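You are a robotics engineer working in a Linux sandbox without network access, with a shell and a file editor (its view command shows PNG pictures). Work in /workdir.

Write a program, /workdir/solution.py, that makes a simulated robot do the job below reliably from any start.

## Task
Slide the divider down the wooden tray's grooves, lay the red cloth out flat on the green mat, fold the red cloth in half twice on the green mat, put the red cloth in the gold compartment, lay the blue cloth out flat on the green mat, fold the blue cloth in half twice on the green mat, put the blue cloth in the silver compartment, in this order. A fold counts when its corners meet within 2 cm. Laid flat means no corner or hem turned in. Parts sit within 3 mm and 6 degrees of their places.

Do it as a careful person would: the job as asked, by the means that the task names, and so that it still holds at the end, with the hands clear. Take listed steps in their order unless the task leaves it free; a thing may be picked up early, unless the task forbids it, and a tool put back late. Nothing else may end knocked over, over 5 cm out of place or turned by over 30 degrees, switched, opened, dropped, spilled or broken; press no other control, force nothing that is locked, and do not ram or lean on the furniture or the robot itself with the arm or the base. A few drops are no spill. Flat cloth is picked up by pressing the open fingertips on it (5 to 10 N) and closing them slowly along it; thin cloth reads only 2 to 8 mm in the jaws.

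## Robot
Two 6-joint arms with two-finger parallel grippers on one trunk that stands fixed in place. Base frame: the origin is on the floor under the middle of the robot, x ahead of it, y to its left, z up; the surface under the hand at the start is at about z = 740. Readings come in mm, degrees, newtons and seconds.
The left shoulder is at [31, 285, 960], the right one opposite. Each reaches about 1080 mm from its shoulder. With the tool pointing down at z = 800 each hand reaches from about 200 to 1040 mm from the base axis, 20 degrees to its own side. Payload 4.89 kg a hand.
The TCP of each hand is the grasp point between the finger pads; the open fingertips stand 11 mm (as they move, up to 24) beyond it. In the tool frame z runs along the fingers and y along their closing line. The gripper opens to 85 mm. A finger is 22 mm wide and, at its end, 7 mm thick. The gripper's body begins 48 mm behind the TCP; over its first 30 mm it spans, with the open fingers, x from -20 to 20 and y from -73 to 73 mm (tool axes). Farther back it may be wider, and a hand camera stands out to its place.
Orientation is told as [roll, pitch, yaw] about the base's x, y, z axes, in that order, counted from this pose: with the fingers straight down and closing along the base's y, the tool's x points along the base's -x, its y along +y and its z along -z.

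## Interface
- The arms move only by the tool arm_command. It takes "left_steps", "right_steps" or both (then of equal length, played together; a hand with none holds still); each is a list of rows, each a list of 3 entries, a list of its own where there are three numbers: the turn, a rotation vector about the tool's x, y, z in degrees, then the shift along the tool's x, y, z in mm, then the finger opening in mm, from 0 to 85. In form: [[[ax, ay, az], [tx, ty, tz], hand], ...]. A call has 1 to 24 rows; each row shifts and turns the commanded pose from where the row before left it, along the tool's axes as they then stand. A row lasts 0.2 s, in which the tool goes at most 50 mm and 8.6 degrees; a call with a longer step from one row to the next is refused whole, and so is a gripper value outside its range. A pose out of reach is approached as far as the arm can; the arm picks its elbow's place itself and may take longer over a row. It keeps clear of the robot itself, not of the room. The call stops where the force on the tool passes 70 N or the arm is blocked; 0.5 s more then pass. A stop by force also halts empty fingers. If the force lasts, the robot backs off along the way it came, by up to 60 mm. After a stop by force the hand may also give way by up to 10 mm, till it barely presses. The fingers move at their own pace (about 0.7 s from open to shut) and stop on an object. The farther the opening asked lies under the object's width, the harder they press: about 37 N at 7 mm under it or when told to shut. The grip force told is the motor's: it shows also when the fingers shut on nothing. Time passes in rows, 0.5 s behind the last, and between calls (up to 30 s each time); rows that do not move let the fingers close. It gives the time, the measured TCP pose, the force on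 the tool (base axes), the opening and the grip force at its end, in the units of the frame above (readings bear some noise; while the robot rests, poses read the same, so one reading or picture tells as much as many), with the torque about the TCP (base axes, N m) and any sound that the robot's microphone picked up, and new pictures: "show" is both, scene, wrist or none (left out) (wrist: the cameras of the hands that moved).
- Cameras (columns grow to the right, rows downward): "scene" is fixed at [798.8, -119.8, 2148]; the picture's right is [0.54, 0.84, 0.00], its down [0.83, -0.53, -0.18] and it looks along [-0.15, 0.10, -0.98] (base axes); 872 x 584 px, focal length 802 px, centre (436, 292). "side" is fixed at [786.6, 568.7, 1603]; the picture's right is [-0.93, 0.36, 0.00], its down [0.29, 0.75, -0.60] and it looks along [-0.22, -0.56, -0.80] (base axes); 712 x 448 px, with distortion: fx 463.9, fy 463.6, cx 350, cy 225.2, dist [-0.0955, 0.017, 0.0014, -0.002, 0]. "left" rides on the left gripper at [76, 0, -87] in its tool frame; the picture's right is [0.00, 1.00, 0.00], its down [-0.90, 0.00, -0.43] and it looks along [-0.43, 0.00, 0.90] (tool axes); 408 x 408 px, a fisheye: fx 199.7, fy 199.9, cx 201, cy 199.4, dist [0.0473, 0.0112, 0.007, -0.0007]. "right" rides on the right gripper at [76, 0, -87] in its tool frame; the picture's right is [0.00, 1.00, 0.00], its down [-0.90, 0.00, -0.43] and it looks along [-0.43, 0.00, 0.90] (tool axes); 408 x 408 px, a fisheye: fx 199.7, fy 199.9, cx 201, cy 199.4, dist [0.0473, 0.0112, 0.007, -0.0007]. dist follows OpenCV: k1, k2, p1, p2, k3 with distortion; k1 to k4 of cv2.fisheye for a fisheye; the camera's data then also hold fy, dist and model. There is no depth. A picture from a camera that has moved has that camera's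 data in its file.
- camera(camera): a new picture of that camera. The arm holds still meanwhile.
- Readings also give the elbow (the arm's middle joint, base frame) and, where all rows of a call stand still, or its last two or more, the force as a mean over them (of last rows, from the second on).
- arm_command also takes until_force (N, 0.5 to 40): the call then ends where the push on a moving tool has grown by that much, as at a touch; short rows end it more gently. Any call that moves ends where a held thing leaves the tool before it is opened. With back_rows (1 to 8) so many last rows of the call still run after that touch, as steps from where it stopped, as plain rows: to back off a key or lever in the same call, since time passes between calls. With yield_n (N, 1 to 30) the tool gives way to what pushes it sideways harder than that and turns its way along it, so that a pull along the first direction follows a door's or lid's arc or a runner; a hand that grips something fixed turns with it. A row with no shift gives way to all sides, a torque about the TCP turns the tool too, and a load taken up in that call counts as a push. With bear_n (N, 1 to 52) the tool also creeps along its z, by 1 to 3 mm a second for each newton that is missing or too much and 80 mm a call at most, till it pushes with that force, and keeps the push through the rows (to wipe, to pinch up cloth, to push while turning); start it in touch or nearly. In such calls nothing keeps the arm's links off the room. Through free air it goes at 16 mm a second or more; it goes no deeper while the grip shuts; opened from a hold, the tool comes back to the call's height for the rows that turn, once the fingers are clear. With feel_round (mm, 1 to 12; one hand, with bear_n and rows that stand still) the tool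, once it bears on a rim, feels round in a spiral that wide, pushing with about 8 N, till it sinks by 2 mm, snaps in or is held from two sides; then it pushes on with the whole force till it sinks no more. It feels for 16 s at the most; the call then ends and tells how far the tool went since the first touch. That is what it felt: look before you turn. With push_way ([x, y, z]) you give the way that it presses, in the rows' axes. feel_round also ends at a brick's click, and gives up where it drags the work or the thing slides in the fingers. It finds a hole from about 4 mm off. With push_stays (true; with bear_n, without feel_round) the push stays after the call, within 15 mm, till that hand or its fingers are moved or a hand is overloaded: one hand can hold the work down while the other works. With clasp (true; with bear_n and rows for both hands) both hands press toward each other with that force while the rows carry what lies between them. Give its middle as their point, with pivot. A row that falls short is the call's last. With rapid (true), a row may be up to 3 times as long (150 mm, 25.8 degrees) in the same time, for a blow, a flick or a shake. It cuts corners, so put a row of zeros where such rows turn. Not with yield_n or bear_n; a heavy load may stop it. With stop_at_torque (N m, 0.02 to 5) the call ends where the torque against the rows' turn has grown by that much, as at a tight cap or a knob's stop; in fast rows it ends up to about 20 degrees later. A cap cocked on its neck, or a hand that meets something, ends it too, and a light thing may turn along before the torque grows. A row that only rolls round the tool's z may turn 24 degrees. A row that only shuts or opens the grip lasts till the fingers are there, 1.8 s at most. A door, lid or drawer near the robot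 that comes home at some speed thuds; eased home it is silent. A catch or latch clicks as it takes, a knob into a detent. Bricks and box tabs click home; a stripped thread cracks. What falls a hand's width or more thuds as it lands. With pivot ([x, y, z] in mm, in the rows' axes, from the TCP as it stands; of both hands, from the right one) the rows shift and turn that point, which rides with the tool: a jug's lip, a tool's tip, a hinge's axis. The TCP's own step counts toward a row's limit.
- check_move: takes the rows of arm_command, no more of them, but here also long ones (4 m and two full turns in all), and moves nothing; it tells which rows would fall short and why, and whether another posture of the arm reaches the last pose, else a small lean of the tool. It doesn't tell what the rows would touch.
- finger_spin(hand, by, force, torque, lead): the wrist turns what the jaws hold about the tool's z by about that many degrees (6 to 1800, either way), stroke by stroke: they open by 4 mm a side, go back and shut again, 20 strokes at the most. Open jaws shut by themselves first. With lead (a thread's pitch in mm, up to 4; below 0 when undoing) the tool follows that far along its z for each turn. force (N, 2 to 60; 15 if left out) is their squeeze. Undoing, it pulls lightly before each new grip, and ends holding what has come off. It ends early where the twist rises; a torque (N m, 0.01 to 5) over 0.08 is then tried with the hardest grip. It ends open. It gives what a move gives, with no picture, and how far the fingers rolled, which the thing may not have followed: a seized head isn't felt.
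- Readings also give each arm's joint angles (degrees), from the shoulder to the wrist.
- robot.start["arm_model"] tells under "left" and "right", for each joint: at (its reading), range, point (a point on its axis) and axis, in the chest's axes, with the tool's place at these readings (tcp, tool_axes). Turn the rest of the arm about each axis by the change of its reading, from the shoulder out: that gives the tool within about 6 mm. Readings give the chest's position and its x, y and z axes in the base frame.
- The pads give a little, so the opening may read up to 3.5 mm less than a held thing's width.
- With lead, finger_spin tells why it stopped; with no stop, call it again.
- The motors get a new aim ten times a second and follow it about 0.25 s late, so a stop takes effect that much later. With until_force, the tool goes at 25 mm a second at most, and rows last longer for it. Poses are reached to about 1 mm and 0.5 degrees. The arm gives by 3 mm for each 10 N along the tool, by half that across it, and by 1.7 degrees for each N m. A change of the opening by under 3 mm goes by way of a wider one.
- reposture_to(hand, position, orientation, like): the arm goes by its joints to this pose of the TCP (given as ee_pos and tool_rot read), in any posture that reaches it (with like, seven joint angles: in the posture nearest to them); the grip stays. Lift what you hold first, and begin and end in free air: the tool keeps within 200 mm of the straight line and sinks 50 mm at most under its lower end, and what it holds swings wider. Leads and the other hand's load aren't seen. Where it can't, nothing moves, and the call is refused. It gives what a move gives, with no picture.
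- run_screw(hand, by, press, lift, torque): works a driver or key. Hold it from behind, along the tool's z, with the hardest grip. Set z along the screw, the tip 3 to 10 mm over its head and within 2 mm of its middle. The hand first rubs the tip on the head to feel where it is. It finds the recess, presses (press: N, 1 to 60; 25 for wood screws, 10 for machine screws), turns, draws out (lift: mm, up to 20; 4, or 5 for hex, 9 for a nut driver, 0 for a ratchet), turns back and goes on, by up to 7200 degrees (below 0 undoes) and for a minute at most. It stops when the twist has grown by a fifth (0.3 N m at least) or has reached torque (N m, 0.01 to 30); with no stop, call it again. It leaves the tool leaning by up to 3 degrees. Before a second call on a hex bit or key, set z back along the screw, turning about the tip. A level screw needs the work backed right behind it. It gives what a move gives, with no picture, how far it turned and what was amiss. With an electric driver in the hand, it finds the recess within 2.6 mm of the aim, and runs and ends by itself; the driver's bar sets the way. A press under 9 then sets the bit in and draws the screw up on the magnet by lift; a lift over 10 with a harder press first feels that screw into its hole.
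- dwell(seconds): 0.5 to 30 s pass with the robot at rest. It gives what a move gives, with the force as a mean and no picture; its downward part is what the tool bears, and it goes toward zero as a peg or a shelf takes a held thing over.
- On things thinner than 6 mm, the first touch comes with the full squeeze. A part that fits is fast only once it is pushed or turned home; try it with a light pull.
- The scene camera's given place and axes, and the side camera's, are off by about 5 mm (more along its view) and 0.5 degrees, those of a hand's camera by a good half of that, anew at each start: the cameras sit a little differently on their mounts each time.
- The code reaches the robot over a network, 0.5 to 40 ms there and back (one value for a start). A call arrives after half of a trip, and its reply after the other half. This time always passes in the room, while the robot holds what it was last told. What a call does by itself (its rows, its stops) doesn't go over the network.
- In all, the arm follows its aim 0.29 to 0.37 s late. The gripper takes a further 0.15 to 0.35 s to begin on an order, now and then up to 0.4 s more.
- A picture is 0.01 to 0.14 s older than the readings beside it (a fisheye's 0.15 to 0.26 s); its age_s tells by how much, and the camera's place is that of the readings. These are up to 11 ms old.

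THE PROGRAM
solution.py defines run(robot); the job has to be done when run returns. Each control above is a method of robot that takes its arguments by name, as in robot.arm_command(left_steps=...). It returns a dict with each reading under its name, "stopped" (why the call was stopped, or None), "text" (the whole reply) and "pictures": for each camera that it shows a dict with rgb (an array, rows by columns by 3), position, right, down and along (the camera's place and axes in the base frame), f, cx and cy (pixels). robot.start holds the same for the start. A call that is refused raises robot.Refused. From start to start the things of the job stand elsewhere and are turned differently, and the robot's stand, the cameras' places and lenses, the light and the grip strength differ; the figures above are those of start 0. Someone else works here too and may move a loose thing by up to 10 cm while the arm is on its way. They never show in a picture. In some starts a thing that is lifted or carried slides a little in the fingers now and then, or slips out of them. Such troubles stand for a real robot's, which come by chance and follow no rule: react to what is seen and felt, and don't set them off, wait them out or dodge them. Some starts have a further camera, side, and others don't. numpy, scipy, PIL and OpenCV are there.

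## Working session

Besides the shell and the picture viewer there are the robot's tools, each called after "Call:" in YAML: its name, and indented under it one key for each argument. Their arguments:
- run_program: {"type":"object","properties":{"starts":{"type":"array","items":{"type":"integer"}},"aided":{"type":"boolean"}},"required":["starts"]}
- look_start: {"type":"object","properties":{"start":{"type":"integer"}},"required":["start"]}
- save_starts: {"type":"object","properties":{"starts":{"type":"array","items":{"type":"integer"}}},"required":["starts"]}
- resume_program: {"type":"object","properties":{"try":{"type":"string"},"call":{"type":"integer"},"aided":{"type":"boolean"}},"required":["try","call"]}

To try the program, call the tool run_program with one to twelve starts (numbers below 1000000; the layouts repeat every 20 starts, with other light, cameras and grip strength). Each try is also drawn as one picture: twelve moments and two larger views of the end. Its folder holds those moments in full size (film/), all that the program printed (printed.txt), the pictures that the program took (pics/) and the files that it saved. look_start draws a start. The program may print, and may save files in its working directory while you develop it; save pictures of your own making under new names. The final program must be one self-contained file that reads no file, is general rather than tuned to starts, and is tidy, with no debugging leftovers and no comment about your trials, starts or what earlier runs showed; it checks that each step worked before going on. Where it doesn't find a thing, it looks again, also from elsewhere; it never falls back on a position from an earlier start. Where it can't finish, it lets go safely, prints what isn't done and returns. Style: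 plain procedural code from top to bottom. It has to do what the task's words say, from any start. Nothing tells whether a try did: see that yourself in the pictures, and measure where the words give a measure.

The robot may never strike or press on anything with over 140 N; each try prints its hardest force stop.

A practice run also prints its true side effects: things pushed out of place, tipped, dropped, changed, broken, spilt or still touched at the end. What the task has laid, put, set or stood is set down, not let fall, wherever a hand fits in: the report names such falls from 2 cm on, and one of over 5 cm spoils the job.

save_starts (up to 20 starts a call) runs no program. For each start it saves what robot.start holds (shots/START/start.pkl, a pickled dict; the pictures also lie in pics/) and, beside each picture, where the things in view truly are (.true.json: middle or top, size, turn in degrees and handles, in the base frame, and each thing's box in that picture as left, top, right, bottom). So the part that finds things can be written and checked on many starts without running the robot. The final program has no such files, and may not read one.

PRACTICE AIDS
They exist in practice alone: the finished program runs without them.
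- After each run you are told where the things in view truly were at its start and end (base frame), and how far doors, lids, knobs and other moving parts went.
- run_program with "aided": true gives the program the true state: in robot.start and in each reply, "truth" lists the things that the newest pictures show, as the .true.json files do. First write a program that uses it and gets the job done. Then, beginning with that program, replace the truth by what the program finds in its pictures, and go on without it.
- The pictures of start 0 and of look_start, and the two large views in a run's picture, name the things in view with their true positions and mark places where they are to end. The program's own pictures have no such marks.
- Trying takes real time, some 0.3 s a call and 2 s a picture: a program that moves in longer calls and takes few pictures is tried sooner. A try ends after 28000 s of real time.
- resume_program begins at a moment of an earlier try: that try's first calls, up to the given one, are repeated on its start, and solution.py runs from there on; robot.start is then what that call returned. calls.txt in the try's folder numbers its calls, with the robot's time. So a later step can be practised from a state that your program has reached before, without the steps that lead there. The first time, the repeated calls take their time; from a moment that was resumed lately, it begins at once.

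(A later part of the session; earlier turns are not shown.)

```bash
cd /workdir && head -c 29000 src/b_cloth.py
```

```text
# ---------------------------------------------------------------- seeing cloth

CLOTH = 254.0                   # side of a cloth
PINCH = 28.0                    # opening from which a ridge is gathered
MAT_HALF = np.array([175.0, 195.0])
STEEPEST = 0.4                  # least share of y in the line between the two hands


def nearest_patch(picture, colour, xy, half, height, within):
    patches = outlines(coloured(picture, top_view(picture, xy, half, height), colour), xy, 5000)
    patches = [patch for patch in patches if distance(patch.mean(0), xy) < within]
    return min(patches, key=lambda patch: distance(patch.mean(0), xy), default=None)


def cloth_in(picture, colour):
    outline = nearest_patch(picture, colour, state['mat'], 550, 15, 440)
    return None if outline is None else outline.mean(0)


def look_at_cloth(colour, xy, height=195.0, thickness=2.0, tag=''):
    """The outline of the cloth round xy, or None."""
    picture = view_from('left' if xy[1] > 150 else 'right', xy + [55, 0], height)
    outline = nearest_patch(picture, colour, xy, 280, thickness, 120)
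    keep(picture, xy, colour, outline, tag)  #dbg
    return outline


def find_cloth(colour, tag=''):
    """The cloth's outline, on the mat or wherever else it lies; or None."""
    outline = look_at_cloth(colour, state['mat'], tag=tag)
    for _ in range(3):
        rough = search(cloth_in, colour) if outline is None else None
        if rough is None:
            break
        outline = look_at_cloth(colour, rough, 170, tag='pile')
    return outline


def straight_run(outline, start, sign):
    """Index of the point up to which the outline runs straight on from a corner."""
    count = len(outline)
    length = 12
    while length < min(300, count // 2):
        part = outline[(start + sign * np.arange(3, length + 4)) % count]
        if np.abs((part - part[0]) @ across(unit(part[-1] - part[0]))).max() > 2.5 + 0.025 * length:
            break
        length += 4
    part = outline[(start + sign * np.arange(3, length)) % count]
    aside = across(unit(part[max(5, len(part) - 25)] - part[0]))
    reach = (part - part[0]) @ unit(part[-1] - part[0]) - 3 * np.abs((part - part[0]) @ aside)
    return (start + sign * (3 + np.argmax(reach))) % count


def find_corners(outline):
    """The outline's corners; the lower the doubt, the more one looks like a corner of the cloth itself."""
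    count = len(outline)
    before, after = outline - np.roll(outline, 12, 0), np.roll(outline, -12, 0) - outline
    bend = wrap(angle_of(after.T) - angle_of(before.T))
    corners = []
    for i in range(count):
        if bend[i] < min(40, bend.max()) or bend[i] < bend[np.arange(i - 10, i + 11) % count].max():
            continue
        a = fit_line(outline[np.arange(i - 26, i - 3) % count])
        b = fit_line(outline[np.arange(i + 4, i + 27) % count])
        inner = 180 - wrap(angle_of(b[1]) - angle_of(a[1]))
        tip = crossing(a, b) if 35 < inner < 145 else outline[i]
        blunt = distance(tip, outline[i])
        tip = tip if blunt <= 5 else outline[i]
        ends = [outline[straight_run(outline, i, sign)] for sign in (-1, 1)]
        shortest = min(distance(end, tip) for end in ends)
        doubt = (abs(inner - 90) / 12 + max(0, blunt - 2) / 1.5 + max(0, a[2] + b[2] - 1.2)
                 - min(shortest, 100) / 50)
        corners.append(dict(index=i, tip=tip, ends=ends, ways=[-a[1], b[1]], into=unit(b[1] - a[1]), doubt=doubt))
    return corners


def four_corners(outline):
    """Corners of a roughly four-sided outline, anticlockwise, and how far each side strays from straight."""
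    middle, way, _, _ = bounding_box(outline)
    ends = [np.argmax((outline - middle) @ turned(way, 45 + 90 * k)) for k in range(4)]
    sides = [np.roll(outline, -a, 0)[:(b - a) % len(outline) + 1] for a, b in zip(ends, ends[1:] + ends[:1])]
    if min(len(side) for side in sides) < 50:
        return outline[ends], np.full(4, 99.0)
    lines = [fit_line(side[6:-6]) for side in sides]
    corners = np.array([crossing(lines[k - 1], lines[k]) for k in range(4)])
    return corners, np.array([line[2] for line in lines])


def side_middles(corners):
    return (corners + np.roll(corners, -1, 0)) / 2


def measures(outline):
    """Width and length of a four-sided outline, its worst flaw and how far it is out of square, all in mm."""
    corners, strays = four_corners(outline)
    middles = side_middles(corners)
    width, length = sorted([distance(middles[0], middles[2]), distance(middles[1], middles[3])])
    blunt = [np.linalg.norm(outline - corner, axis=1).min() - 3 for corner in corners]
    askew = abs(distance(corners[0], corners[2]) - distance(corners[1], corners[3]))
    log('MEASURES', width, length, 'stray', strays, 'blunt', np.array(blunt) + 3, 'askew', askew, 'sides', np.linalg.norm(corners - np.roll(corners, -1, 0), axis=1))  #dbg
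    return width, length, max(*strays, *blunt), askew


def nearest(outline, xy):
    return outline[np.argmin(np.linalg.norm(outline - xy, axis=1))]


def unevenness(outline):
    """How far a spread cloth falls short of its full square, in mm; a blunt corner weighs more than a wrinkle."""
    if coverage(outline) < 0.88:
        return np.inf
    corners, strays = four_corners(outline)
    blunt = [distance(corner, nearest(outline, corner)) for corner in corners]
    spans = [distance(*(nearest(outline, corners[i] + (corners[j] - corners[i]) * share)
                        for i, j in ((k, k + 1), (k - 1, k - 2)))) for k in (0, 1) for share in (0.13, 0.5, 0.87)]
    askew = abs(distance(corners[0], corners[2]) - distance(corners[1], corners[3]))
    log('UNEVEN', 'blunt', np.array(blunt), 'stray', strays, 'short', CLOTH - 3 - np.array(spans), 'askew', askew)  #dbg
    return max(1.4 * max(blunt), 1.3 * max(strays), CLOTH - 3 - min(spans), askew / 2)


def edge_ahead(outline, xy, way):
    """Where a finger that goes from xy along way leaves the cloth."""
    track = (outline - xy)[np.abs((outline - xy) @ across(way)) < HALF_FINGER] @ way
    return xy + way * np.percentile(track[track > 0], 75)


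def coverage(outline):
    return area(outline) / CLOTH**2


def on_mat(outline):
    return (np.abs(outline - state['mat']) < MAT_HALF).all()


def is_halved(outline):
    width, length, flaw, askew = measures(outline)
    return 116 < width < 131 and 240 < length < 262 and flaw < 11 and askew < 16


def is_quartered(outline):
    width, length, flaw, askew = measures(outline)
    return 105 < width and length < 145 and flaw < 14 and askew < 22


# ---------------------------------------------------------------- gripping cloth

def tip_pose(xy, height, axes, opening):
    """Waypoint with the fingertips this high over the mat."""
    return at(xy, state['z'] + height) - axes[:, 2] * TIP, axes, opening


def tip_of(hand):
    return (place_of(hand) + axes_of(hand)[:, 2] * TIP)[:2]


def bear(hands, force, **options):
    return move({h: [(None, None, None)] * 2 for h in hands}, bear_n=force, **options)


def lift_off(hands):
    move({h: [shifted(h, z=15), shifted(h, z=100)] for h in hands})


def touch(spots, opening, force):
    """Sets the fingertips down on spots, given as {hand: (xy, axes)}, and presses. True once they all bear."""
    if move({h: [tip_pose(xy - axes[:2, 2] * 60, 110, axes, opening)] for h, (xy, axes) in spots.items()}):
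        return False
    if not move({h: [tip_pose(xy, height, axes, opening) for height in (45, 12, 4)] for h, (xy, axes) in spots.items()}):
        for _ in range(4):
            bear(spots, force)
            if min(state['reply'][h + '_wrist_force'][2] for h in spots) > 0.5 * force:
                return True
    lift_off(spots)
    return False


def holds(hands, least=0.8):
    return all(state['grip'][h] == 0 and opening_of(h) > least for h in hands)


def pinch(spots, opening, force=7, pinned=(0, 0)):
    """Gathers a ridge of cloth between the fingers. The finger on the side of pinned stays where it is."""
    if not touch(spots, opening, force):
        state['missed'] += [xy for xy, _ in spots.values()]
        log('PINCH', 'no touch')  #dbg
        return False
    stages = [*np.linspace(opening, 12, round(opening / 5.5) - 1)[1:], 0]
    move({h: [shifted(h, np.multiply(pinned, (opening - stage) / 2), opening=stage) for stage in stages]
          for h in spots}, rest=1, bear_n=force)
    if max(opening_of(h) for h in spots) > 3.2:
        move({h: [shifted(h, z=3)] for h in spots}, rest=3)
    log('PINCH', [opening_of(h) for h in spots], [round(state['reply'][h + '_gripper_force']) for h in spots])  #dbg
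    state['missed'] += [spots[h][0] for h in spots if not holds([h])]
    return holds(spots)


def iron_out(hands, opening, outward=(0, 0), pull=0.0):
    """Lets go of ridges by smoothing them down, then draws the cloth outward by pull."""
    hands = [h for h in hands if state['grip'][h] == 0]
    if hands:
        bear(hands, 4)
        move({h: [shifted(h, np.multiply(outward, stage / 2), opening=stage) for stage in np.linspace(0, opening, 7)[1:]]
              + [shifted(h, np.multiply(outward, opening / 2 + pull))] for h in hands}, step=7, rest=1, bear_n=4)
        lift_off(hands)


def misses_near(xy):
    return sum(distance(xy, spot) < 40 for spot in state['missed'])


def left_first(a, b):
    return (a, b) if a[1] > b[1] else (b, a)


def side_by_side(a, b, leans=None, tilt=0.0):
    """Spots for both hands, closing across the line from b to a and leaning apart where they are close."""
    along = unit(a - b)
    if leans is None:
        leans = [np.clip((135 - distance(a, b)) / 4, 0, 18)] * 2
    turn = angle_of(along) - 90
    return {h: (xy, tilted(along, tilt) @ tilted(across(along), lean * SIDE[h]) @ down(turn - 90 * SIDE[h]))
            for h, xy, lean in zip(HANDS, (a, b), leans)}, turn


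def carry(spots, stations, **options):
    """Moves both hands as a pair. A station is: middle, height, turn of the pair, span, tilt."""
    first_turn = angle_of(spots['left'][0] - spots['right'][0]) - 90
    ways = {h: [] for h in HANDS}
    for middle, height, turn, span, tilt in stations:
        along = heading(90 + turn)
        for h in HANDS:
            axes = tilted(along, tilt) @ yawed(turn - first_turn) @ spots[h][1]
            ways[h].append(tip_pose(middle + SIDE[h] * along * span / 2, height, axes, None))
    return move(ways, **options)


def slide(a, b, shift, turn=0.0):
    """Presses on two points of the cloth and slides it over the mat."""
    spots, _ = side_by_side(*left_first(a, b))
    if touch(spots, 4, 5):
        arms = {h: place_of(h)[:2] - (a + b) / 2 for h in HANDS}
        move({h: [(place_of(h) + at(shift * part + turned(arm, turn * part) * (1 + part / 80) - arm, 0),
                   yawed(turn * part) @ axes_of(h), None) for part in (1 / 3, 2 / 3, 1)] for h, arm in arms.items()},
             step=9, rest=1, bear_n=5)
        lift_off(HANDS)


# ---------------------------------------------------------------- laying flat

def room_at(xy):
    """Distance from the tray's walls and its divider."""
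    middle, way = state['tray']
    x, y = np.abs([(xy - middle) @ way, (xy - middle) @ across(way)])
    beyond = np.array([x, y]) - np.array(TRAY) / 2
    return np.linalg.norm(np.maximum(beyond, 0)) if beyond.max() > 0 else min(x, -beyond.max() - WALL)


def best_grip(outline, corners):
    """Where one hand should take the cloth, and the way into the cloth from there."""
    middle = outline.mean(0)
    grips = [(c['tip'] + c['into'] * (28 + 10 * min(misses_near(c['tip']), 3)), c['into'],
              c['doubt'] - distance(c['tip'], middle) / 60 + 2 * misses_near(c['tip'])) for c in corners]
    grips += [(point + unit(middle - point) * 28, unit(middle - point), 6 + 2 * misses_near(point))
              for point in outline[::25]]
    return min(grips, key=lambda grip: grip[2] + 5 * max(0, 50 - room_at(grip[0]))
               + 6 * (distance(grip[0], state['dropped']) < 70) + state['dice'].uniform(0, state['tries'] / 2))[:2]


def shake_out(xy, into):
    """Hangs the cloth from one point, shakes it and draws it out across the mat."""
    hand = 'left' if xy[1] > state['mat'][1] else 'right'
    misses = misses_near(xy)
    yaw = wrap(angle_of(into) + 90 * (1 + misses % 2), 180, -30 * SIDE[hand])
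    opening = PINCH + 4 + (8 * min(misses, 3) if room_at(xy) > 70 else 0)
    move({hand: [tip_pose(xy, 140, down(yaw), opening)], other(hand): [parked(other(hand))]})
    if not pinch({hand: (xy, down(yaw))}, opening):
        return iron_out([hand], opening)
    way = unit([1, SIDE[hand]])
    turn = wrap(angle_of(-way) - angle_of(into))
    if abs(yaw + turn + 30 * SIDE[hand]) > 130:
        turn -= 180 * np.sign(turn)
    high, start, end = state['mat'] - way * 90, state['mat'] - way * 165, state['mat'] + way * 150
    axes = down(yaw + turn)
    move({hand: [tip_pose(xy, 140, down(yaw), 0), tip_pose((xy + high) / 2, 320, down(yaw + turn / 2), 0),
                 tip_pose(high, 370, axes, 0)]})
    if holds([hand]):
        move({hand: [shifted(hand, z=40), shifted(hand, z=-30)] * 2 + [shifted(hand)]}, step=150, rapid=True)
    move({hand: [tip_pose(start, 320, axes, 0), tip_pose(end - way * 30, 26, axes, 0), tip_pose(end, 8, axes, 0)]},
         step=40)
    iron_out([hand], opening + 6)
    state.update(missed=[], dropped=end)


def best_hem(outline, corners):
    """The most promising piece of hem for two hands: its ends, the left one first, and the way into the cloth."""
    best, best_score = None, 0
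    for corner in corners:
        for k in (0, 1):
            ends = [(corner['ends'][k], None)]
            ends += [(c['tip'], c) for c in corners if c is not corner and c['doubt'] < 2.5
                     and (c['index'] - corner['index']) * (2 * k - 1) % len(outline) < 1.2 * CLOTH]
            for end, second in ends:
                length = distance(end, corner['tip'])
                if corner['doubt'] > 1.5 + 3 * (coverage(outline) > 0.7) or not 105 < length < 1.05 * CLOTH:
                    continue
                along = unit(end - corner['tip'])
                steep = abs(along[1]) < STEEPEST
                if along @ corner['ways'][k] < 0.8 or (second and -along @ second['ways'][1 - k] < 0.8):
                    continue
                if (steep and coverage(outline) < 0.5) or min(room_at(end), room_at(corner['tip'])) < 30:
                    continue
                score = (length / 60 - corner['doubt'] + 3 * (coverage(outline) > 0.7) - 1.2 * steep
                         + (0.5 - second['doubt'] + np.clip((length - 200) / 12, 0, 4.2) if second else 0)
                         - 3.5 * (misses_near(end) + misses_near(corner['tip']))
                         + state['dice'].uniform(-1, 1) * state['tries'] / 10)
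                if score > best_score:
                    pair = left_first(corner['tip'], end if second else end - along * 6)
                    best, best_score = (*pair, across(along) * (2 * k - 1)), score
    return best


def bring_round(outline, turn):
    """Turns the cloth where it lies and slides it to the middle of the mat."""
    middle, along = outline.mean(0), heading(90 - turn / 2)
    aside = np.abs((outline - middle) @ across(along))
    a, b = (outline[np.argmax((outline - middle) @ way - 2 * aside)] - way * 26 for way in (along, -along))
    log('ROUND', turn)  #dbg
    if distance(a, b) > 75:
        slide(a, b, state['mat'] - (a + b) / 2 - turned(bounding_box(outline)[0] - (a + b) / 2, turn), turn)


def lay_by_hem(a, b, inward):
    """Hangs the cloth from a hem with both hands and draws it down onto the mat. Returns the way it was drawn."""
    along = unit(a - b)
    opening = PINCH + 7 * min(2, misses_near(a) + misses_near(b))
    inset = inward * (8 + opening / 2)
    spots, turn = side_by_side(a + inset - along * 14, b + inset + along * 14)
    if not pinch(spots, opening):
        return iron_out(HANDS, opening)
    middle, span = (a + b) / 2 + inset, distance(a, b) - 29
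    way = -turned(inward, -turn)
    hang = CLOTH - opening - 8
    end = state['mat'] + way * (CLOTH / 2 - opening + (35 if span > 0.75 * CLOTH else -8))
    start = end - way * (hang + 85)
    high = state['mat'] - way * 80
    top = hang + (25 if span > 0.75 * CLOTH else 75)
    carry(spots, [(middle, 40, turn, span, 0), (middle, 110, turn, span, 0),
                  ((middle + high) / 2, top, turn / 2, span, 0), (high, top, 0, span, 0)], rest=1)
    if distance(a, b) < CLOTH - 8 and holds(HANDS):
        carry(spots, [(high, top, 0, 1.1 * CLOTH, 0)], until_force=3)
        span = distance(tip_of('left'), tip_of('right')) - 4
        log('SPAN', span, 'from', distance(a, b) - 29)  #dbg
    carry(spots, [(start, top, 0, span, 0), (start, hang + 18, 0, span, 0), (start + way * 45, hang - 5, 0, span, 0),
                  (end - way * 20, 45, 0, span, 0), (end + way * 8, 24, 0, span, 0)], step=35, rest=1)
    carry(spots, [(end - way * 8, 6, 0, span, 0)], step=10)
    iron_out(HANDS, opening, way, variant('pull', 0, 12))
    state.update(missed=[], dropped=end)
    return way


def smooth(outline, drawn):
    """Draws the cloth back by the two corners that trailed, which rolls out the hem that led."""
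    corners, strays = four_corners(outline)
    k = np.argmin(side_middles(corners) @ drawn)
    a, b = corners[k], corners[(k + 1) % 4]
    along, inward = unit(b - a), across(unit(b - a))
    length = min(75, MAT_HALF[0] - 8 - max(abs(corner[0] - state['mat'][0]) for corner in (a, b)))
    if coverage(outline) < 0.78 or strays[k] > 10 or length < 20:
        return False
    log('SMOOTH', length)  #dbg
    slide(a + inward * 10 + along * 14, b + inward * 10 - along * 14, -inward * length)
    return True


def lay_flat(colour):
    """Works the cloth until it lies flat on the mat; returns its outline, or None."""
    state.update(missed=[], dropped=np.zeros(2))
    drawn, allowed = None, 8.0
    for state['tries'] in range(40):
        budget()  #dbg
        outline = find_cloth(colour, tag='it%d' % state['tries'])
        if outline is None:
            return None
        flaw = unevenness(outline)
        log('FLAW', 99 if flaw > 99 else flaw, coverage(outline))  #dbg
        if drawn is not None and flaw > 5 and smooth(outline, drawn):
            drawn = None
        elif flaw < allowed:
            if on_mat(outline):
                return outline
            drawn = bring_round(outline, -wrap(angle_of(bounding_box(outline)[1]), 90))
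        else:
            allowed = min(allowed + 1.0 * (flaw < 40), 13)
            corners = find_corners(outline)
            hem = best_hem(outline, corners) if distance(outline.mean(0), state['mat']) < 160 else None
            log('HEM', hem)  #dbg
            if hem is None:
                drawn = shake_out(*best_grip(outline, corners))
            elif abs(hem[2][0]) < STEEPEST:
                drawn = bring_round(outline, wrap(45 * np.sign(hem[2][1]) - angle_of(hem[2])))
            else:
                drawn = lay_by_hem(*hem)
    return None


# ---------------------------------------------------------------- folding and putting away

def let_slide_off(way, length):
    """Opens the slanting fingers a little and draws them out from under the end of the cloth."""
    move({h: [(None, None, 14), (None, None, 14), shifted(h, way * length, 6), shifted(h, way * (length + 23), 40),
              shifted(h, way * (length + 23), 110)] for h in HANDS})


def fold_once(outline):
    """Lifts the cloth by its middle line so that both halves hang, and lays it down aslant."""
    opening = variant('opening1', 34, 44)
    middles = side_middles(four_corners(outline)[0])
    k = np.argmax(middles[:, 1])
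    along, middle = unit(middles[k] - middles[k - 2]), (middles[k] + middles[k - 2]) / 2
    span = distance(middles[k], middles[k - 2]) - 29
    spots, turn = side_by_side(middles[k] - along * 14, middles[k - 2] + along * 14)
    if not pinch(spots, opening):
        return iron_out(HANDS, opening)
    way, hang = -heading(45), (CLOTH - opening) / 2
    end = state['mat'] + way * (CLOTH / 4 - opening / 2)
    start = end - way * (hang + 65)
    carry(spots, [(middle, 40, turn, span, 0), (middle, hang + 20, turn, span, 0), (start, hang + 20, 45, span, 0)],
          step=35, rest=1)
    carry(spots, [(start + way * 35, hang - 3, 45, span, -8), (end - way * 30, 25, 45, span, -34),
                  (end, 11, 45, span, -38)], step=25, rest=1)
    let_slide_off(way, opening / 2 + 8)


def tracks(outline, outward):
    """The folded cloth's own direction nearest to outward, and a point for each hand near its two flanks."""
    middles = side_middles(four_corners(outline)[0])
    k = np.argmax(middles @ outward)
    aside = unit(middles[k - 1] - middles[k - 3])
    return unit(middles[k] - middles[k - 2]), left_first(middles[k - 1] - aside * 16, middles[k - 3] + aside * 16)


def take_edge(outline, outward, opening, tilt):
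    """In each hand one finger pins the cloth and the other shoves the edge, with all its layers, up against it."""
    outward, points = tracks(outline, outward)
    a, b = (edge_ahead(outline, xy, outward) - outward * (opening / 2 - 3) for xy in points)
    spots, turn = side_by_side(a, b, (9, 12), tilt * np.sign(outward[0]))
    if pinch(spots, opening, 8, -outward):
        return spots, turn, (a + b) / 2 - outward * opening / 2, distance(a, b)
    return iron_out(HANDS, opening, outward)


def fold_again(outline):
    """Takes the near end of the halved cloth and lays it over onto the far end."""
    opening = variant('opening2', 24, 32)
    over = variant('over', 0, 6)
    way, points = tracks(outline, heading(-45))
    a, b = (edge_ahead(outline, xy, way) - way * (opening - 3 - over) for xy in points)
    held = take_edge(outline, -way, opening, 5)
    if held is None:
        return
    spots, turn, start, span = held
    end, end_turn, rise = (a + b) / 2, angle_of(a - b) - 90, distance(start, (a + b) / 2) / 2
    log('FLIP', start, end, [edge_ahead(outline, xy, way) for xy in points])  #dbg
    carry(spots, [(start + (end - start) * share, height, turn + (end_turn - turn) * share, span, tilt)
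                  for share, height, tilt in ((0.1, 28, 5), (0.5, 0.88 * rise, 20), (0.85, 42, 38), (1, 16, 43))],
          step=20, rest=1)
    film(HANDS, 'flipped')  #dbg
    let_slide_off(way, opening / 2 + 8)


def compartment(side):
    """Middle of the gold (-1) or silver (1) compartment."""
    middle, way = state['tray']
    return middle + side * way * (TRAY[0] / 4 - 2)


def stow(outline, side):
    """Takes the packet by one edge and lays it in a compartment. False if it stays on the mat."""
    opening = variant('opening3', 28, 34)
    sense = variant('sense', 1, 1, -1)
    outward, points = tracks(outline, sense * heading(-45))
    depth = np.mean([distance(edge_ahead(outline, xy, outward), edge_ahead(outline, xy, -outward)) for xy in points])
    held = take_edge(outline, outward, opening, 6)
    if held is None:
        return False
    spots, turn, middle, span = held
    hang = depth - opening + 3
    top = hang + RIM + 35
    carry(spots, [(middle - outward * 15, 40, turn, span, 0), (middle - outward * 55, hang + 20, turn, span, 0),
                  (middle - outward * 55, top, turn, span, 0)], step=30, rest=1)
    goal, turn = state['mat'], 0
    if holds(HANDS):
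        goal, turn = compartment(side), wrap(angle_of(state['tray'][1]), 90)
    way = sense * heading(turn)
    start, end = goal - way * 52, goal + way * (hang - depth / 2 - 2)
    lean = -22 if sense < 0 else -12
    carry(spots, [(start, top, turn, span, lean - 6 * sense)], step=30, rest=2)
    carry(spots, [(start, hang + 18, turn, span, lean - 6 * sense), (end - way * 8, 30, turn, span, -3),
                  (end, FLOOR + 11, turn, span, 0)], step=18, rest=2)
    move({h: [shifted(h, way * stage / 2, opening=stage) for stage in (6, 12, 18)] + [(None, None, None)] * 3
          + [shifted(h, way * 12, 8), shifted(h, way * 22, 28), shifted(h, way * 22, 120)] for h in HANDS})
    return True


def is_stowed(colour, side):
    goal = compartment(side)
    outline = look_at_cloth(colour, goal, 140, FLOOR + 8, tag='stowed')
    peek(goal + [55, 55], 25, 18)  #dbg
    return outline is not None and measures(outline)[1] < 150 and distance(bounding_box(outline)[0], goal) < 25


def fold_twice(colour, outline):
    """Returns the outline of the packet, or None if a fold has gone wrong."""
    fold_once(outline)
    outline = look_at_cloth(colour, state['mat'], 195, 3, tag='once')
    for _ in range(3):
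        if outline is None or not is_halved(outline):
            break
        fold_again(outline)
        outline = look_at_cloth(colour, state['mat'], 195, 3, tag='after')
    if outline is not None and area(outline) < 22000:
        outline = look_at_cloth(colour, outline.mean(0), 140, 8, tag='again')
    return outline if outline is not None and is_quartered(outline) else None


def pack(colour, side):
    """Lays a cloth flat, folds it twice and puts it away; starts afresh whenever a step has gone wrong."""
    for _ in range(6):
        outline = lay_flat(colour)
        if outline is None:
            return False
        outline = fold_twice(colour, outline)
        for _ in range(3):
            if outline is None or not is_quartered(outline):
                break
            peek(outline[np.argmax(outline[:, 0])], 0)  #dbg
            if stow(outline, side):
                if is_stowed(colour, side):
                    return True
                break
            outline = look_at_cloth(colour, outline.mean(0), 140, 8, tag='again')
    return False
```

```bash
cd /workdir && ls runs | head -80 | tr '\n' ' '; echo; for s in 8 13; do echo == $s; awk '/DIVIDER/{f=1} f{print}' runs/012_start$s/log.txt | cut -c1-230 | head -52; done
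```

```text
002_start0 003_start0 003_start1 003_start2 003_start3 004_start0 004_start2 004_start4 005_start0 005_start1 005_start2 005_start3 005_start4 005_start5 005_start6 005_start7 006_start4 007_start4 008_start0 008_start1 008_start2 008_start3 008_start4 008_start5 008_start6 008_start7 008_start8 009_start0 009_start1 009_start10 009_start11 009_start2 009_start3 009_start4 009_start5 009_start6 009_start7 009_start8 009_start9 010_start0 010_start1 010_start10 010_start11 010_start2 010_start3 010_start4 010_start5 010_start6 010_start7 010_start8 010_start9 011_start0 011_start1 011_start7 012_start10 012_start11 012_start12 012_start13 012_start14 012_start15 012_start16 012_start17 012_start18 012_start19 012_start8 012_start9 013_start0 013_start1 013_start10 013_start11 013_start2 013_start3 013_start4 013_start5 013_start6 013_start7 013_start8 013_start9 014_start0 014_start1 
== 8
  28.1 DIVIDER [862.9, 191.0] -63.8 [[862.0, 191.0, 767.0], -64.0]
  29.4 move 3 real 1 | l e[1, -1, 0] p[864.3, 189.8, 849.7] r[0, 0, -64] f[0, 0, 0] o85.3 g0 | r e[0, -1, 2] p[520.1, -421.2, 1001.8] r[0, 0, 45] f[0, -1, 0] o85.3 g0
  29.4 BAR width 4.9 end [827.1, 264.4]
  29.4 DIVIDER [862.3, 190.9] -64.4 [[862.0, 191.0, 767.0], -64.0]
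  31.0 move 1 real 1 | l e[1, -1, -1] p[863.5, 190.4, 823.8] r[0, 0, -64] f[0, 0, 0] o29.9 g0
  33.5 move 9 real 3 | l e[0, -1, 0] p[862.6, 190.4, 789.7] r[0, 0, -64] f[0, 0, 0] o29.9 g0
  35.5 move 4 real 2 | l e[0, -1, 0] p[862.6, 190.4, 789.7] r[0, 0, -64] f[0, -1, 0] o4.9 g27
  36.8 move 3 real 2 | l e[1, -2, 0] p[863.1, 189.4, 809.3] r[0, 0, -64] f[-1, -1, 0] o4.9 g28
  37.6 move 1 real 2 | l e[1, -2, 0] p[863.7, 189.1, 844.6] r[0, 0, -64] f[-1, 0, -1] o4.9 g27
  40.6 move 12 real 4 | l e[3, -2, 0] p[591.8, 329.4, 847.2] r[0, 0, -90] f[0, -1, -1] o4.9 g28
  40.6 TRAY [614.1, 331.3] -0.345 [347.0, 174.9]
  40.6 HELD 4.9 [[592.0, 330.0, 824.0], -90.0, 0] [[614.0, 330.0, 760.0], -90.0, 0]
  42.0 move 3 real 2 | l e[2, 0, 1] p[616.1, 331.2, 838.1] r[0, -5, -90] f[-1, 0, -1] o4.9 g28
  43.4 move 4 real 2 | l e[1, 0, 1] p[615.4, 331.5, 826.7] r[0, -5, -91] f[0, 0, 4] o5.0 g27
  44.9 move 4 real 2 | l e[1, 0, -1] p[615.0, 336.7, 825.0] r[0, -5, -90] f[0, -1, 2] o4.8 g27
  46.7 move 6 real 2 | l e[1, 0, -1] p[615.1, 333.2, 817.7] r[0, 0, -90] f[-1, 0, 0] o4.8 g27
  48.2 move 9 real 2 | l e[1, 0, 25] p[615.4, 332.8, 809.5] r[0, 0, -90] f[1, -1, -4] o4.8 g27 EXTRA stopped in row 5 (left hand): the force on the tool changed by as much as was asked; the commanded pose now lies on the row's lin
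  48.2 DEPTH 18.9
  49.5 move 3 real 3 | l e[0, 1, 2] p[615.6, 333.9, 849.6] r[0, 0, -90] f[0, 0, -3] o4.8 g27
  50.9 move 4 real 2 | l e[0, 2, 1] p[589.6, 333.4, 848.9] r[0, 0, -90] f[0, 1, 0] o4.8 g27
  50.9 TRAY [614.3, 340.2] -0.178 [347.0, 175.0]
  50.9 HELD 4.8 [[589.0, 334.0, 827.0], -90.0, 6] [[614.0, 339.0, 760.0], -90.0, 0]
  52.3 move 3 real 2 | l e[-1, 1, 2] p[613.6, 341.3, 839.4] r[0, -5, -90] f[-1, 0, -1] o4.8 g27
  53.7 move 4 real 2 | l e[-1, 1, 3] p[613.7, 341.5, 828.2] r[0, -5, -90] f[-1, 0, -1] o4.8 g28
  55.1 move 4 real 2 | l e[0, 0, 3] p[614.0, 345.5, 828.3] r[0, -5, -90] f[-1, -1, -1] o4.8 g27
  57.0 move 6 real 2 | l e[-1, 0, 2] p[613.4, 342.3, 821.1] r[0, 0, -90] f[0, 0, 1] o4.8 g27
  58.9 move 9 real 2 | l e[0, -1, 21] p[614.0, 341.0, 806.1] r[0, 0, -90] f[1, 0, 0] o5.2 g27 EXTRA stopped in row 7 (left hand): the force on the tool changed by as much as was asked; the commanded pose now lies on the row's line
  58.9 DEPTH 15.5
  60.1 move 3 real 2 | l e[0, 1, 0] p[613.6, 342.4, 847.2] r[0, 0, -90] f[0, 0, 0] o4.5 g27
  61.6 move 4 real 2 | l e[1, 0, 0] p[590.0, 340.3, 847.3] r[0, -1, -90] f[0, 1, 0] o4.5 g27
  61.6 TRAY [613.6, 339.4] -0.304 [346.9, 174.8]
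  61.6 HELD 4.5 [[590.0, 341.0, 827.0], -91.0, 12] [[614.0, 338.0, 760.0], -90.0, 0]
  63.0 move 3 real 2 | l e[-2, 1, -1] p[612.0, 340.6, 836.3] r[0, -5, -90] f[0, 0, 0] o4.5 g28
  64.4 move 4 real 2 | l e[0, 1, 0] p[613.4, 340.3, 825.1] r[0, -5, -90] f[0, 0, 0] o4.5 g27
  65.9 move 4 real 3 | l e[0, 1, -1] p[613.6, 345.3, 824.7] r[0, -5, -90] f[0, 0, 0] o4.5 g27
  67.7 move 6 real 2 | l e[1, 1, -1] p[614.7, 342.6, 817.7] r[0, 0, -90] f[-1, 0, 0] o4.5 g28
  69.5 move 9 real 2 | l e[1, 0, 21] p[614.3, 341.3, 805.9] r[0, 0, -90] f[0, 0, 1] o4.5 g27 EXTRA stopped in row 6 (left hand): the force on the tool changed by as much as was asked; the commanded pose now lies on the row's line,
  69.5 DEPTH 15.3
  70.8 move 3 real 3 | l e[-1, -1, -1] p[613.2, 340.4, 846.7] r[0, 0, -90] f[0, 0, 0] o4.5 g27
  72.2 move 4 real 2 | l e[-1, 0, 0] p[587.4, 339.6, 847.5] r[0, 0, -90] f[0, -1, 0] o4.5 g28
  72.2 TRAY [612.9, 339.5] -0.436 [347.3, 175.0]
  72.2 HELD 4.5 [[587.0, 341.0, 827.0], -91.0, 13] [[613.0, 338.0, 760.0], -90.0, 0]
  73.6 move 3 real 2 | l e[-1, -1, 0] p[612.2, 339.1, 837.9] r[0, -5, -90] f[0, -1, 0] o4.5 g27
  75.1 move 4 real 2 | l e[0, 0, 1] p[612.4, 339.4, 826.4] r[0, -5, -90] f[1, -1, 0] o4.5 g27
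  76.5 move 4 real 2 | l e[0, 1, 1] p[612.5, 345.2, 826.3] r[0, -5, -90] f[0, 0, 0] o4.5 g27
  78.4 move 6 real 2 | l e[-1, 0, 0] p[612.1, 341.6, 819.1] r[0, 0, -90] f[0, -1, 0] o4.5 g27
  80.2 move 9 real 3 | l e[-1, -1, 21] p[612.3, 340.2, 805.9] r[0, 0, -90] f[0, -1, 1] o4.5 g27 EXTRA stopped in row 6 (left hand): the force on the tool changed by as much as was asked; the commanded pose now lies on the row's li
  80.2 DEPTH 15.3
  81.4 move 3 real 2 | l e[0, 2, 0] p[612.5, 341.7, 847.9] r[0, 0, -90] f[0, 0, 0] o4.5 g27
  84.1 move 14 real 3 | l e[0, 2, 25] p[612.2, 341.8, 806.0] r[0, 0, -90] f[0, 1, 0] o4.5 g28 EXTRA stopped in row 11 (left hand): the force on the tool changed by as much as was asked; the commanded pose now lies on the row's lin
  85.5 move 2 real 1 | l e[0, 0, 0] p[612.2, 341.8, 806.0] r[0, 0, -90] f[0, 0, 0] o19.8 g0
  88.0 move 9 real 3 | l e[0, -1, -1] p[519.9, 418.8, 999.1] r[0, 0, -45] f[0, 0, 0] o19.8 g0 | r e[0, -1, 2] p[520.0, -421.2, 1001.8] r[0, 0, 45] f[0, 0, 0] o85.3 g0
== 13
  30.1 DIVIDER [839.9, 27.2] -107.3 [[841.0, 27.0, 767.0], -107.0]
  31.5 move 3 real 1 | l e[-1, 0, 0] p[838.8, 27.3, 849.6] r[0, 0, -107] f[0, 0, 0] o85.1 g0 | r e[-1, 0, -3] p[518.6, -420.4, 997.3] r[0, 0, 45] f[1, 1, 0] o85.4 g0
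  31.5 BAR width 4.9 end [864.4, 105.0]
  31.5 DIVIDER [840.1, 27.2] -107.3 [[841.0, 27.0, 767.0], -107.0]
  33.3 move 1 real 1 | l e[-1, 1, 1] p[839.1, 28.2, 825.3] r[0, 0, -107] f[0, -1, 0] o29.9 g0
  35.8 move 9 real 2 | l e[1, 2, 1] p[840.8, 29.0, 790.5] r[0, 0, -107] f[0, 0, -2] o29.9 g0
  38.0 move 4 real 2 | l e[0, 2, 1] p[840.0, 29.0, 790.4] r[0, 0, -107] f[0, 1, 1] o5.0 g29
  39.3 move 3 real 2 | l e[0, 0, 2] p[840.6, 27.6, 811.2] r[0, 0, -107] f[-1, 1, 0] o5.0 g29
  40.4 move 1 real 1 | l e[0, 0, 2] p[840.2, 26.7, 846.3] r[0, 0, -107] f[0, -1, 0] o5.0 g29
  44.1 move 15 real 4 | l e[-2, 0, 1] p[585.9, 331.5, 848.1] r[0, 0, -90] f[0, 0, 0] o5.0 g29
  44.1 TRAY [612.0, 332.2] -0.129 [346.0, 174.1]
  44.1 HELD 5.0 [[586.0, 330.0, 822.0], -90.0, 0] [[614.0, 330.0, 760.0], -90.0, 0]
  45.7 move 3 real 2 | l e[-2, 0, 0] p[609.6, 332.5, 837.4] r[0, -5, -90] f[0, 0, -1] o5.0 g29
  46.9 move 4 real 1 | l e[-2, 0, 9] p[609.7, 332.7, 834.3] r[0, -5, -90] f[1, 0, 0] o5.0 g30 EXTRA stopped in row 3 (left hand): the force on the tool changed by as much as was asked; the commanded pose now lies on the row's line
  46.9 DEPTH 43.7
  47.8 move 1 real 1 | l e[0, 1, 1] p[609.8, 333.4, 848.3] r[0, -5, -90] f[0, -1, -1] o5.0 g29
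  49.3 move 4 real 2 | l e[0, 0, -1] p[587.4, 332.3, 846.9] r[0, 0, -90] f[0, 0, 0] o5.0 g29
  49.3 TRAY [612.1, 332.1] -0.128 [346.5, 174.4]
  49.3 HELD 5.0 [[588.0, 331.0, 821.0], -90.0, 1] [[614.0, 330.0, 760.0], -90.0, 0]
  50.9 move 3 real 2 | l e[1, 0, 0] p[613.1, 332.8, 837.2] r[0, -5, -90] f[1, 0, 0] o5.0 g29
  52.4 move 4 real 2 | l e[1, -1, -1] p[613.2, 331.4, 824.7] r[0, -5, -90] f[1, 1, 1] o5.0 g29
  53.9 move 4 real 2 | l e[1, -1, -1] p[613.4, 336.7, 824.5] r[0, -5, -90] f[0, -1, 0] o5.0 g29
  55.9 move 6 real 3 | l e[2, 0, -2] p[613.6, 333.9, 816.6] r[0, 0, -90] f[0, 0, 0] o5.0 g29
  58.3 move 9 real 4 | l e[2, 1, 9] p[613.6, 334.2, 793.8] r[0, 0, -90] f[1, 0, 1] o5.0 g30 EXTRA stopped in row 9 (left hand): the force on the tool changed by as much as was asked; the commanded pose now lies on the row's line, 
  58.3 DEPTH 3.2
  59.8 move 2 real 2 | l e[0, 0, 0] p[613.6, 334.2, 793.8] r[0, 0, -90] f[0, -1, -1] o29.9 g0
  61.2 move 3 real 1 | l e[-2, 0, 0] p[611.5, 334.4, 853.4] r[0, 0, -90] f[1, 0, 0] o29.9 g0
  63.2 move 3 real 2 | l e[-1, 0, -1] p[610.9, 332.2, 859.2] r[0, 0, -90] f[0, 0, 0] o85.1 g0 | r e[-1, 0, -3] p[518.6, -420.4, 997.3] r[0, 0, 45] f[-1, 0, 0] o85.4 g0
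  63.2 TRAY [612.4, 334.1] -0.063 [346.8, 174.4]
  63.2 BAR width 5.3 end [612.9, 419.1]
  66.6 move 12 real 3 | l e[0, -1, -1] p[612.1, 333.2, 828.7] r[0, 0, 0] f[0, 1, 0] o0.1 g25
  68.8 move 8 real 2 | l e[1, -1, 8] p[613.7, 333.1, 814.7] r[0, 0, 0] f[0, 0, 2] o0.1 g26 EXTRA stopped in row 8 (left hand): the force on the tool changed by as much as was asked; the commanded pose now lies on the row's line, a
  68.8 PROUD True -0.9
  69.9 move 2 real 1 | l e[-2, 2, 1] p[611.7, 334.6, 875.7] r[0, 0, 0] f[0, 0, 0] o0.1 g26
  73.0 move 12 real 3 | r e[1, -2, -5] p[664.1, 12.3, 931.0] r[0, 0, 0] f[0, 0, 0] o85.4 g0 | l e[-4, 0, 0] p[516.3, 420.3, 999.9] r[0, 0, -45] f[1, 0, 0] o0.1 g26
  73.0 LOOK 1 it0 top 800.0
  76.5 move 12 real 3 | l e[1, 1, -1] p[695.8, 1.4, 1089.4] r[0, 0, 0] f[0, 0, 0] o85.0 g0 | r e[-1, 0, -2] p[519.1, -420.3, 998.1] r[0, 0, 45] f[0, 1, 0] o85.4 g0
  76.5 SEARCH cloth_in left 0 [545.7, -293.4]
  80.1 move 12 real 3 | r e[-1, 0, -4] p[599.6, -292.9, 906.3] r[0, 0, 0] f[1, -1, 0] o85.4 g0 | l e[-6, 3, -1] p[514.3, 422.7, 999.4] r[0, 0, -45] f[0, 0, -1] o85.0 g0
  80.1 LOOK 2 pile area 12622.4 box [138.9, 136.4] mid [543.2, -290.8] top 800.0
  80.1 MEASURES 109.8 129.2 stray [8.5, 17.3, 6.5, 11.3] blunt [4.1, 14.3, 3.9, 20.7] askew 74.7
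  80.1 HEM None
  82.3 move 6 real 2 | r e[0, 0, -1] p[590.0, -327.8, 904.2] r[0, 0, 46] f[0, 0, -1] o32.5 g0 | l e[-6, 3, 0] p[514.4, 422.6, 999.5] r[0, 0, -45] f[0, -1, 1] o85.0 g0
  83.3 move 1 real 1 | r e[0, -1, -1] p[589.8, -328.6, 874.2] r[0, 0, 47] f[0, 1, 0] o32.5 g0
  84.8 move 4 real 5 | r e[0, 0, -2] p[590.4, -328.2, 767.1] r[0, 0, 46] f[0, 0, 1] o32.5 g0
  85.9 move 2 real 6 | r e[1, -1, -5] p[590.9, -328.4, 764.9] r[0, 0, 47] f[0, 0, 5] o32.6 g1
  93.9 move 7 real 34 | r e[0, 1, 1] p[591.0, -327.8, 765.9] r[0, 0, 46] f[0, -1, 6] o4.1 g4
  96.1 move 4 real 11 | r e[0, -1, -2] p[590.6, -328.6, 767.1] r[0, 0, 46] f[0, 0, 0] o2.4 g32
  96.1 PINCH [2.4]
 100.7 move 19 real 28 | r e[-1, 1, -6] p[462.1, 160.8, 1130.1] r[0, 0, 45] f[1, 0, 0] o2.4 g32
 102.5 move 5 real 9 | r e[3, 3, -3] p[466.3, 162.1, 1132.5] r[0, 0, 45] f[0, 1, 0] o2.4 g31
 106.1 move 14 real 18 | r e[-1, 0, 0] p[721.0, -98.8, 773.4] r[0, 0, 45] f[0, 0, 0] o2.4 g32
```

```bash
cd /workdir && awk '/DIVIDER/{f=1} f{print}' runs/012_start12/log.txt | cut -c1-330 | sed -n 4,22p; cat runs/012_start12/printed.txt | head -20
```

```text
  30.0 DIVIDER [816.4, 47.7] -88.7 [[817.0, 48.0, 767.0], -89.0]
  31.5 move 1 real 1 | l e[0, -1, 0] p[816.1, 47.0, 824.1] r[0, 0, -89] f[0, 0, 0] o30.5 g0
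  33.9 move 9 real 2 | l e[0, 0, 1] p[816.4, 47.6, 790.3] r[0, 0, -89] f[-1, -1, 0] o30.5 g0
  35.9 move 4 real 2 | l e[0, 0, 1] p[816.4, 47.6, 790.3] r[0, 0, -89] f[0, 0, -1] o4.9 g27
  37.1 move 3 real 1 | l e[0, 0, 1] p[816.4, 47.7, 810.2] r[0, 0, -89] f[0, 0, 0] o4.9 g27
  38.0 move 1 real 1 | l e[-1, 0, 1] p[815.9, 47.5, 845.7] r[0, 0, -89] f[0, 0, 0] o4.9 g28
  40.3 move 14 real 2 | l e[75, -91, 1] p[663.3, 239.6, 848.8] r[0, 0, -90] f[-1, 0, 0] o0.1 g24 EXTRA stopped in row 9 (left hand): the held thing left the tool; the commanded pose is now the measured one
  42.3 move 7 real 1 | l e[0, -1, 0] p[588.2, 329.9, 847.2] r[0, 0, -90] f[-1, 1, 0] o0.1 g24
  42.3 TRAY [612.4, 331.1] -0.146 [346.4, 175.3]
  42.3 HELD 0.1 [[753.0, 126.0, 764.0], -90.0, 0] [[614.0, 330.0, 760.0], -90.0, 0]
  44.7 move 8 real 2 | l e[0, -2, -1] p[519.8, 418.0, 999.0] r[0, 0, -45] f[1, 0, 0] o0.1 g24 | r e[-2, 0, 0] p[518.1, -420.3, 1000.5] r[0, 0, 45] f[0, 0, -1] o85.1 g0
  47.7 move 12 real 3 | l e[-1, -2, 0] p[693.7, -2.2, 1090.9] r[0, 0, 0] f[0, 0, 0] o85.3 g0 | r e[-2, 0, 0] p[518.0, -420.4, 1000.5] r[0, 0, 45] f[1, 0, 0] o85.1 g0
  47.7 SEARCH divider_in left 0 [[747.1, 122.7], [-0.041, -0.999]]
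  51.3 move 13 real 3 | l e[0, -2, 0] p[747.0, 120.5, 849.4] r[0, 0, -92] f[-1, 0, 0] o85.3 g0 | r e[-2, 0, 1] p[518.0, -420.2, 1000.6] r[0, 0, 45] f[1, 0, -1] o85.1 g0
  51.3 BAR width 4.7 end [752.4, 208.0]
  51.3 DIVIDER [752.7, 126.5] -89.8 [[753.0, 126.0, 764.0], -90.0]
  52.5 move 3 real 1 | l e[0, -2, 0] p[752.5, 124.3, 849.3] r[0, 0, -90] f[-1, 0, -1] o85.3 g0 | r e[-2, 0, 1] p[517.9, -420.3, 1000.6] r[0, 0, 45] f[-1, 0, 0] o85.1 g0
  52.5 BAR width 4.6 end [752.6, 207.6]
  52.5 DIVIDER [752.9, 126.1] -89.8 [[753.0, 126.0, 764.0], -90.0]
Not done: folding the red cloth and putting it in the gold compartment
Not done: folding the blue cloth and putting it in the silver compartment
```

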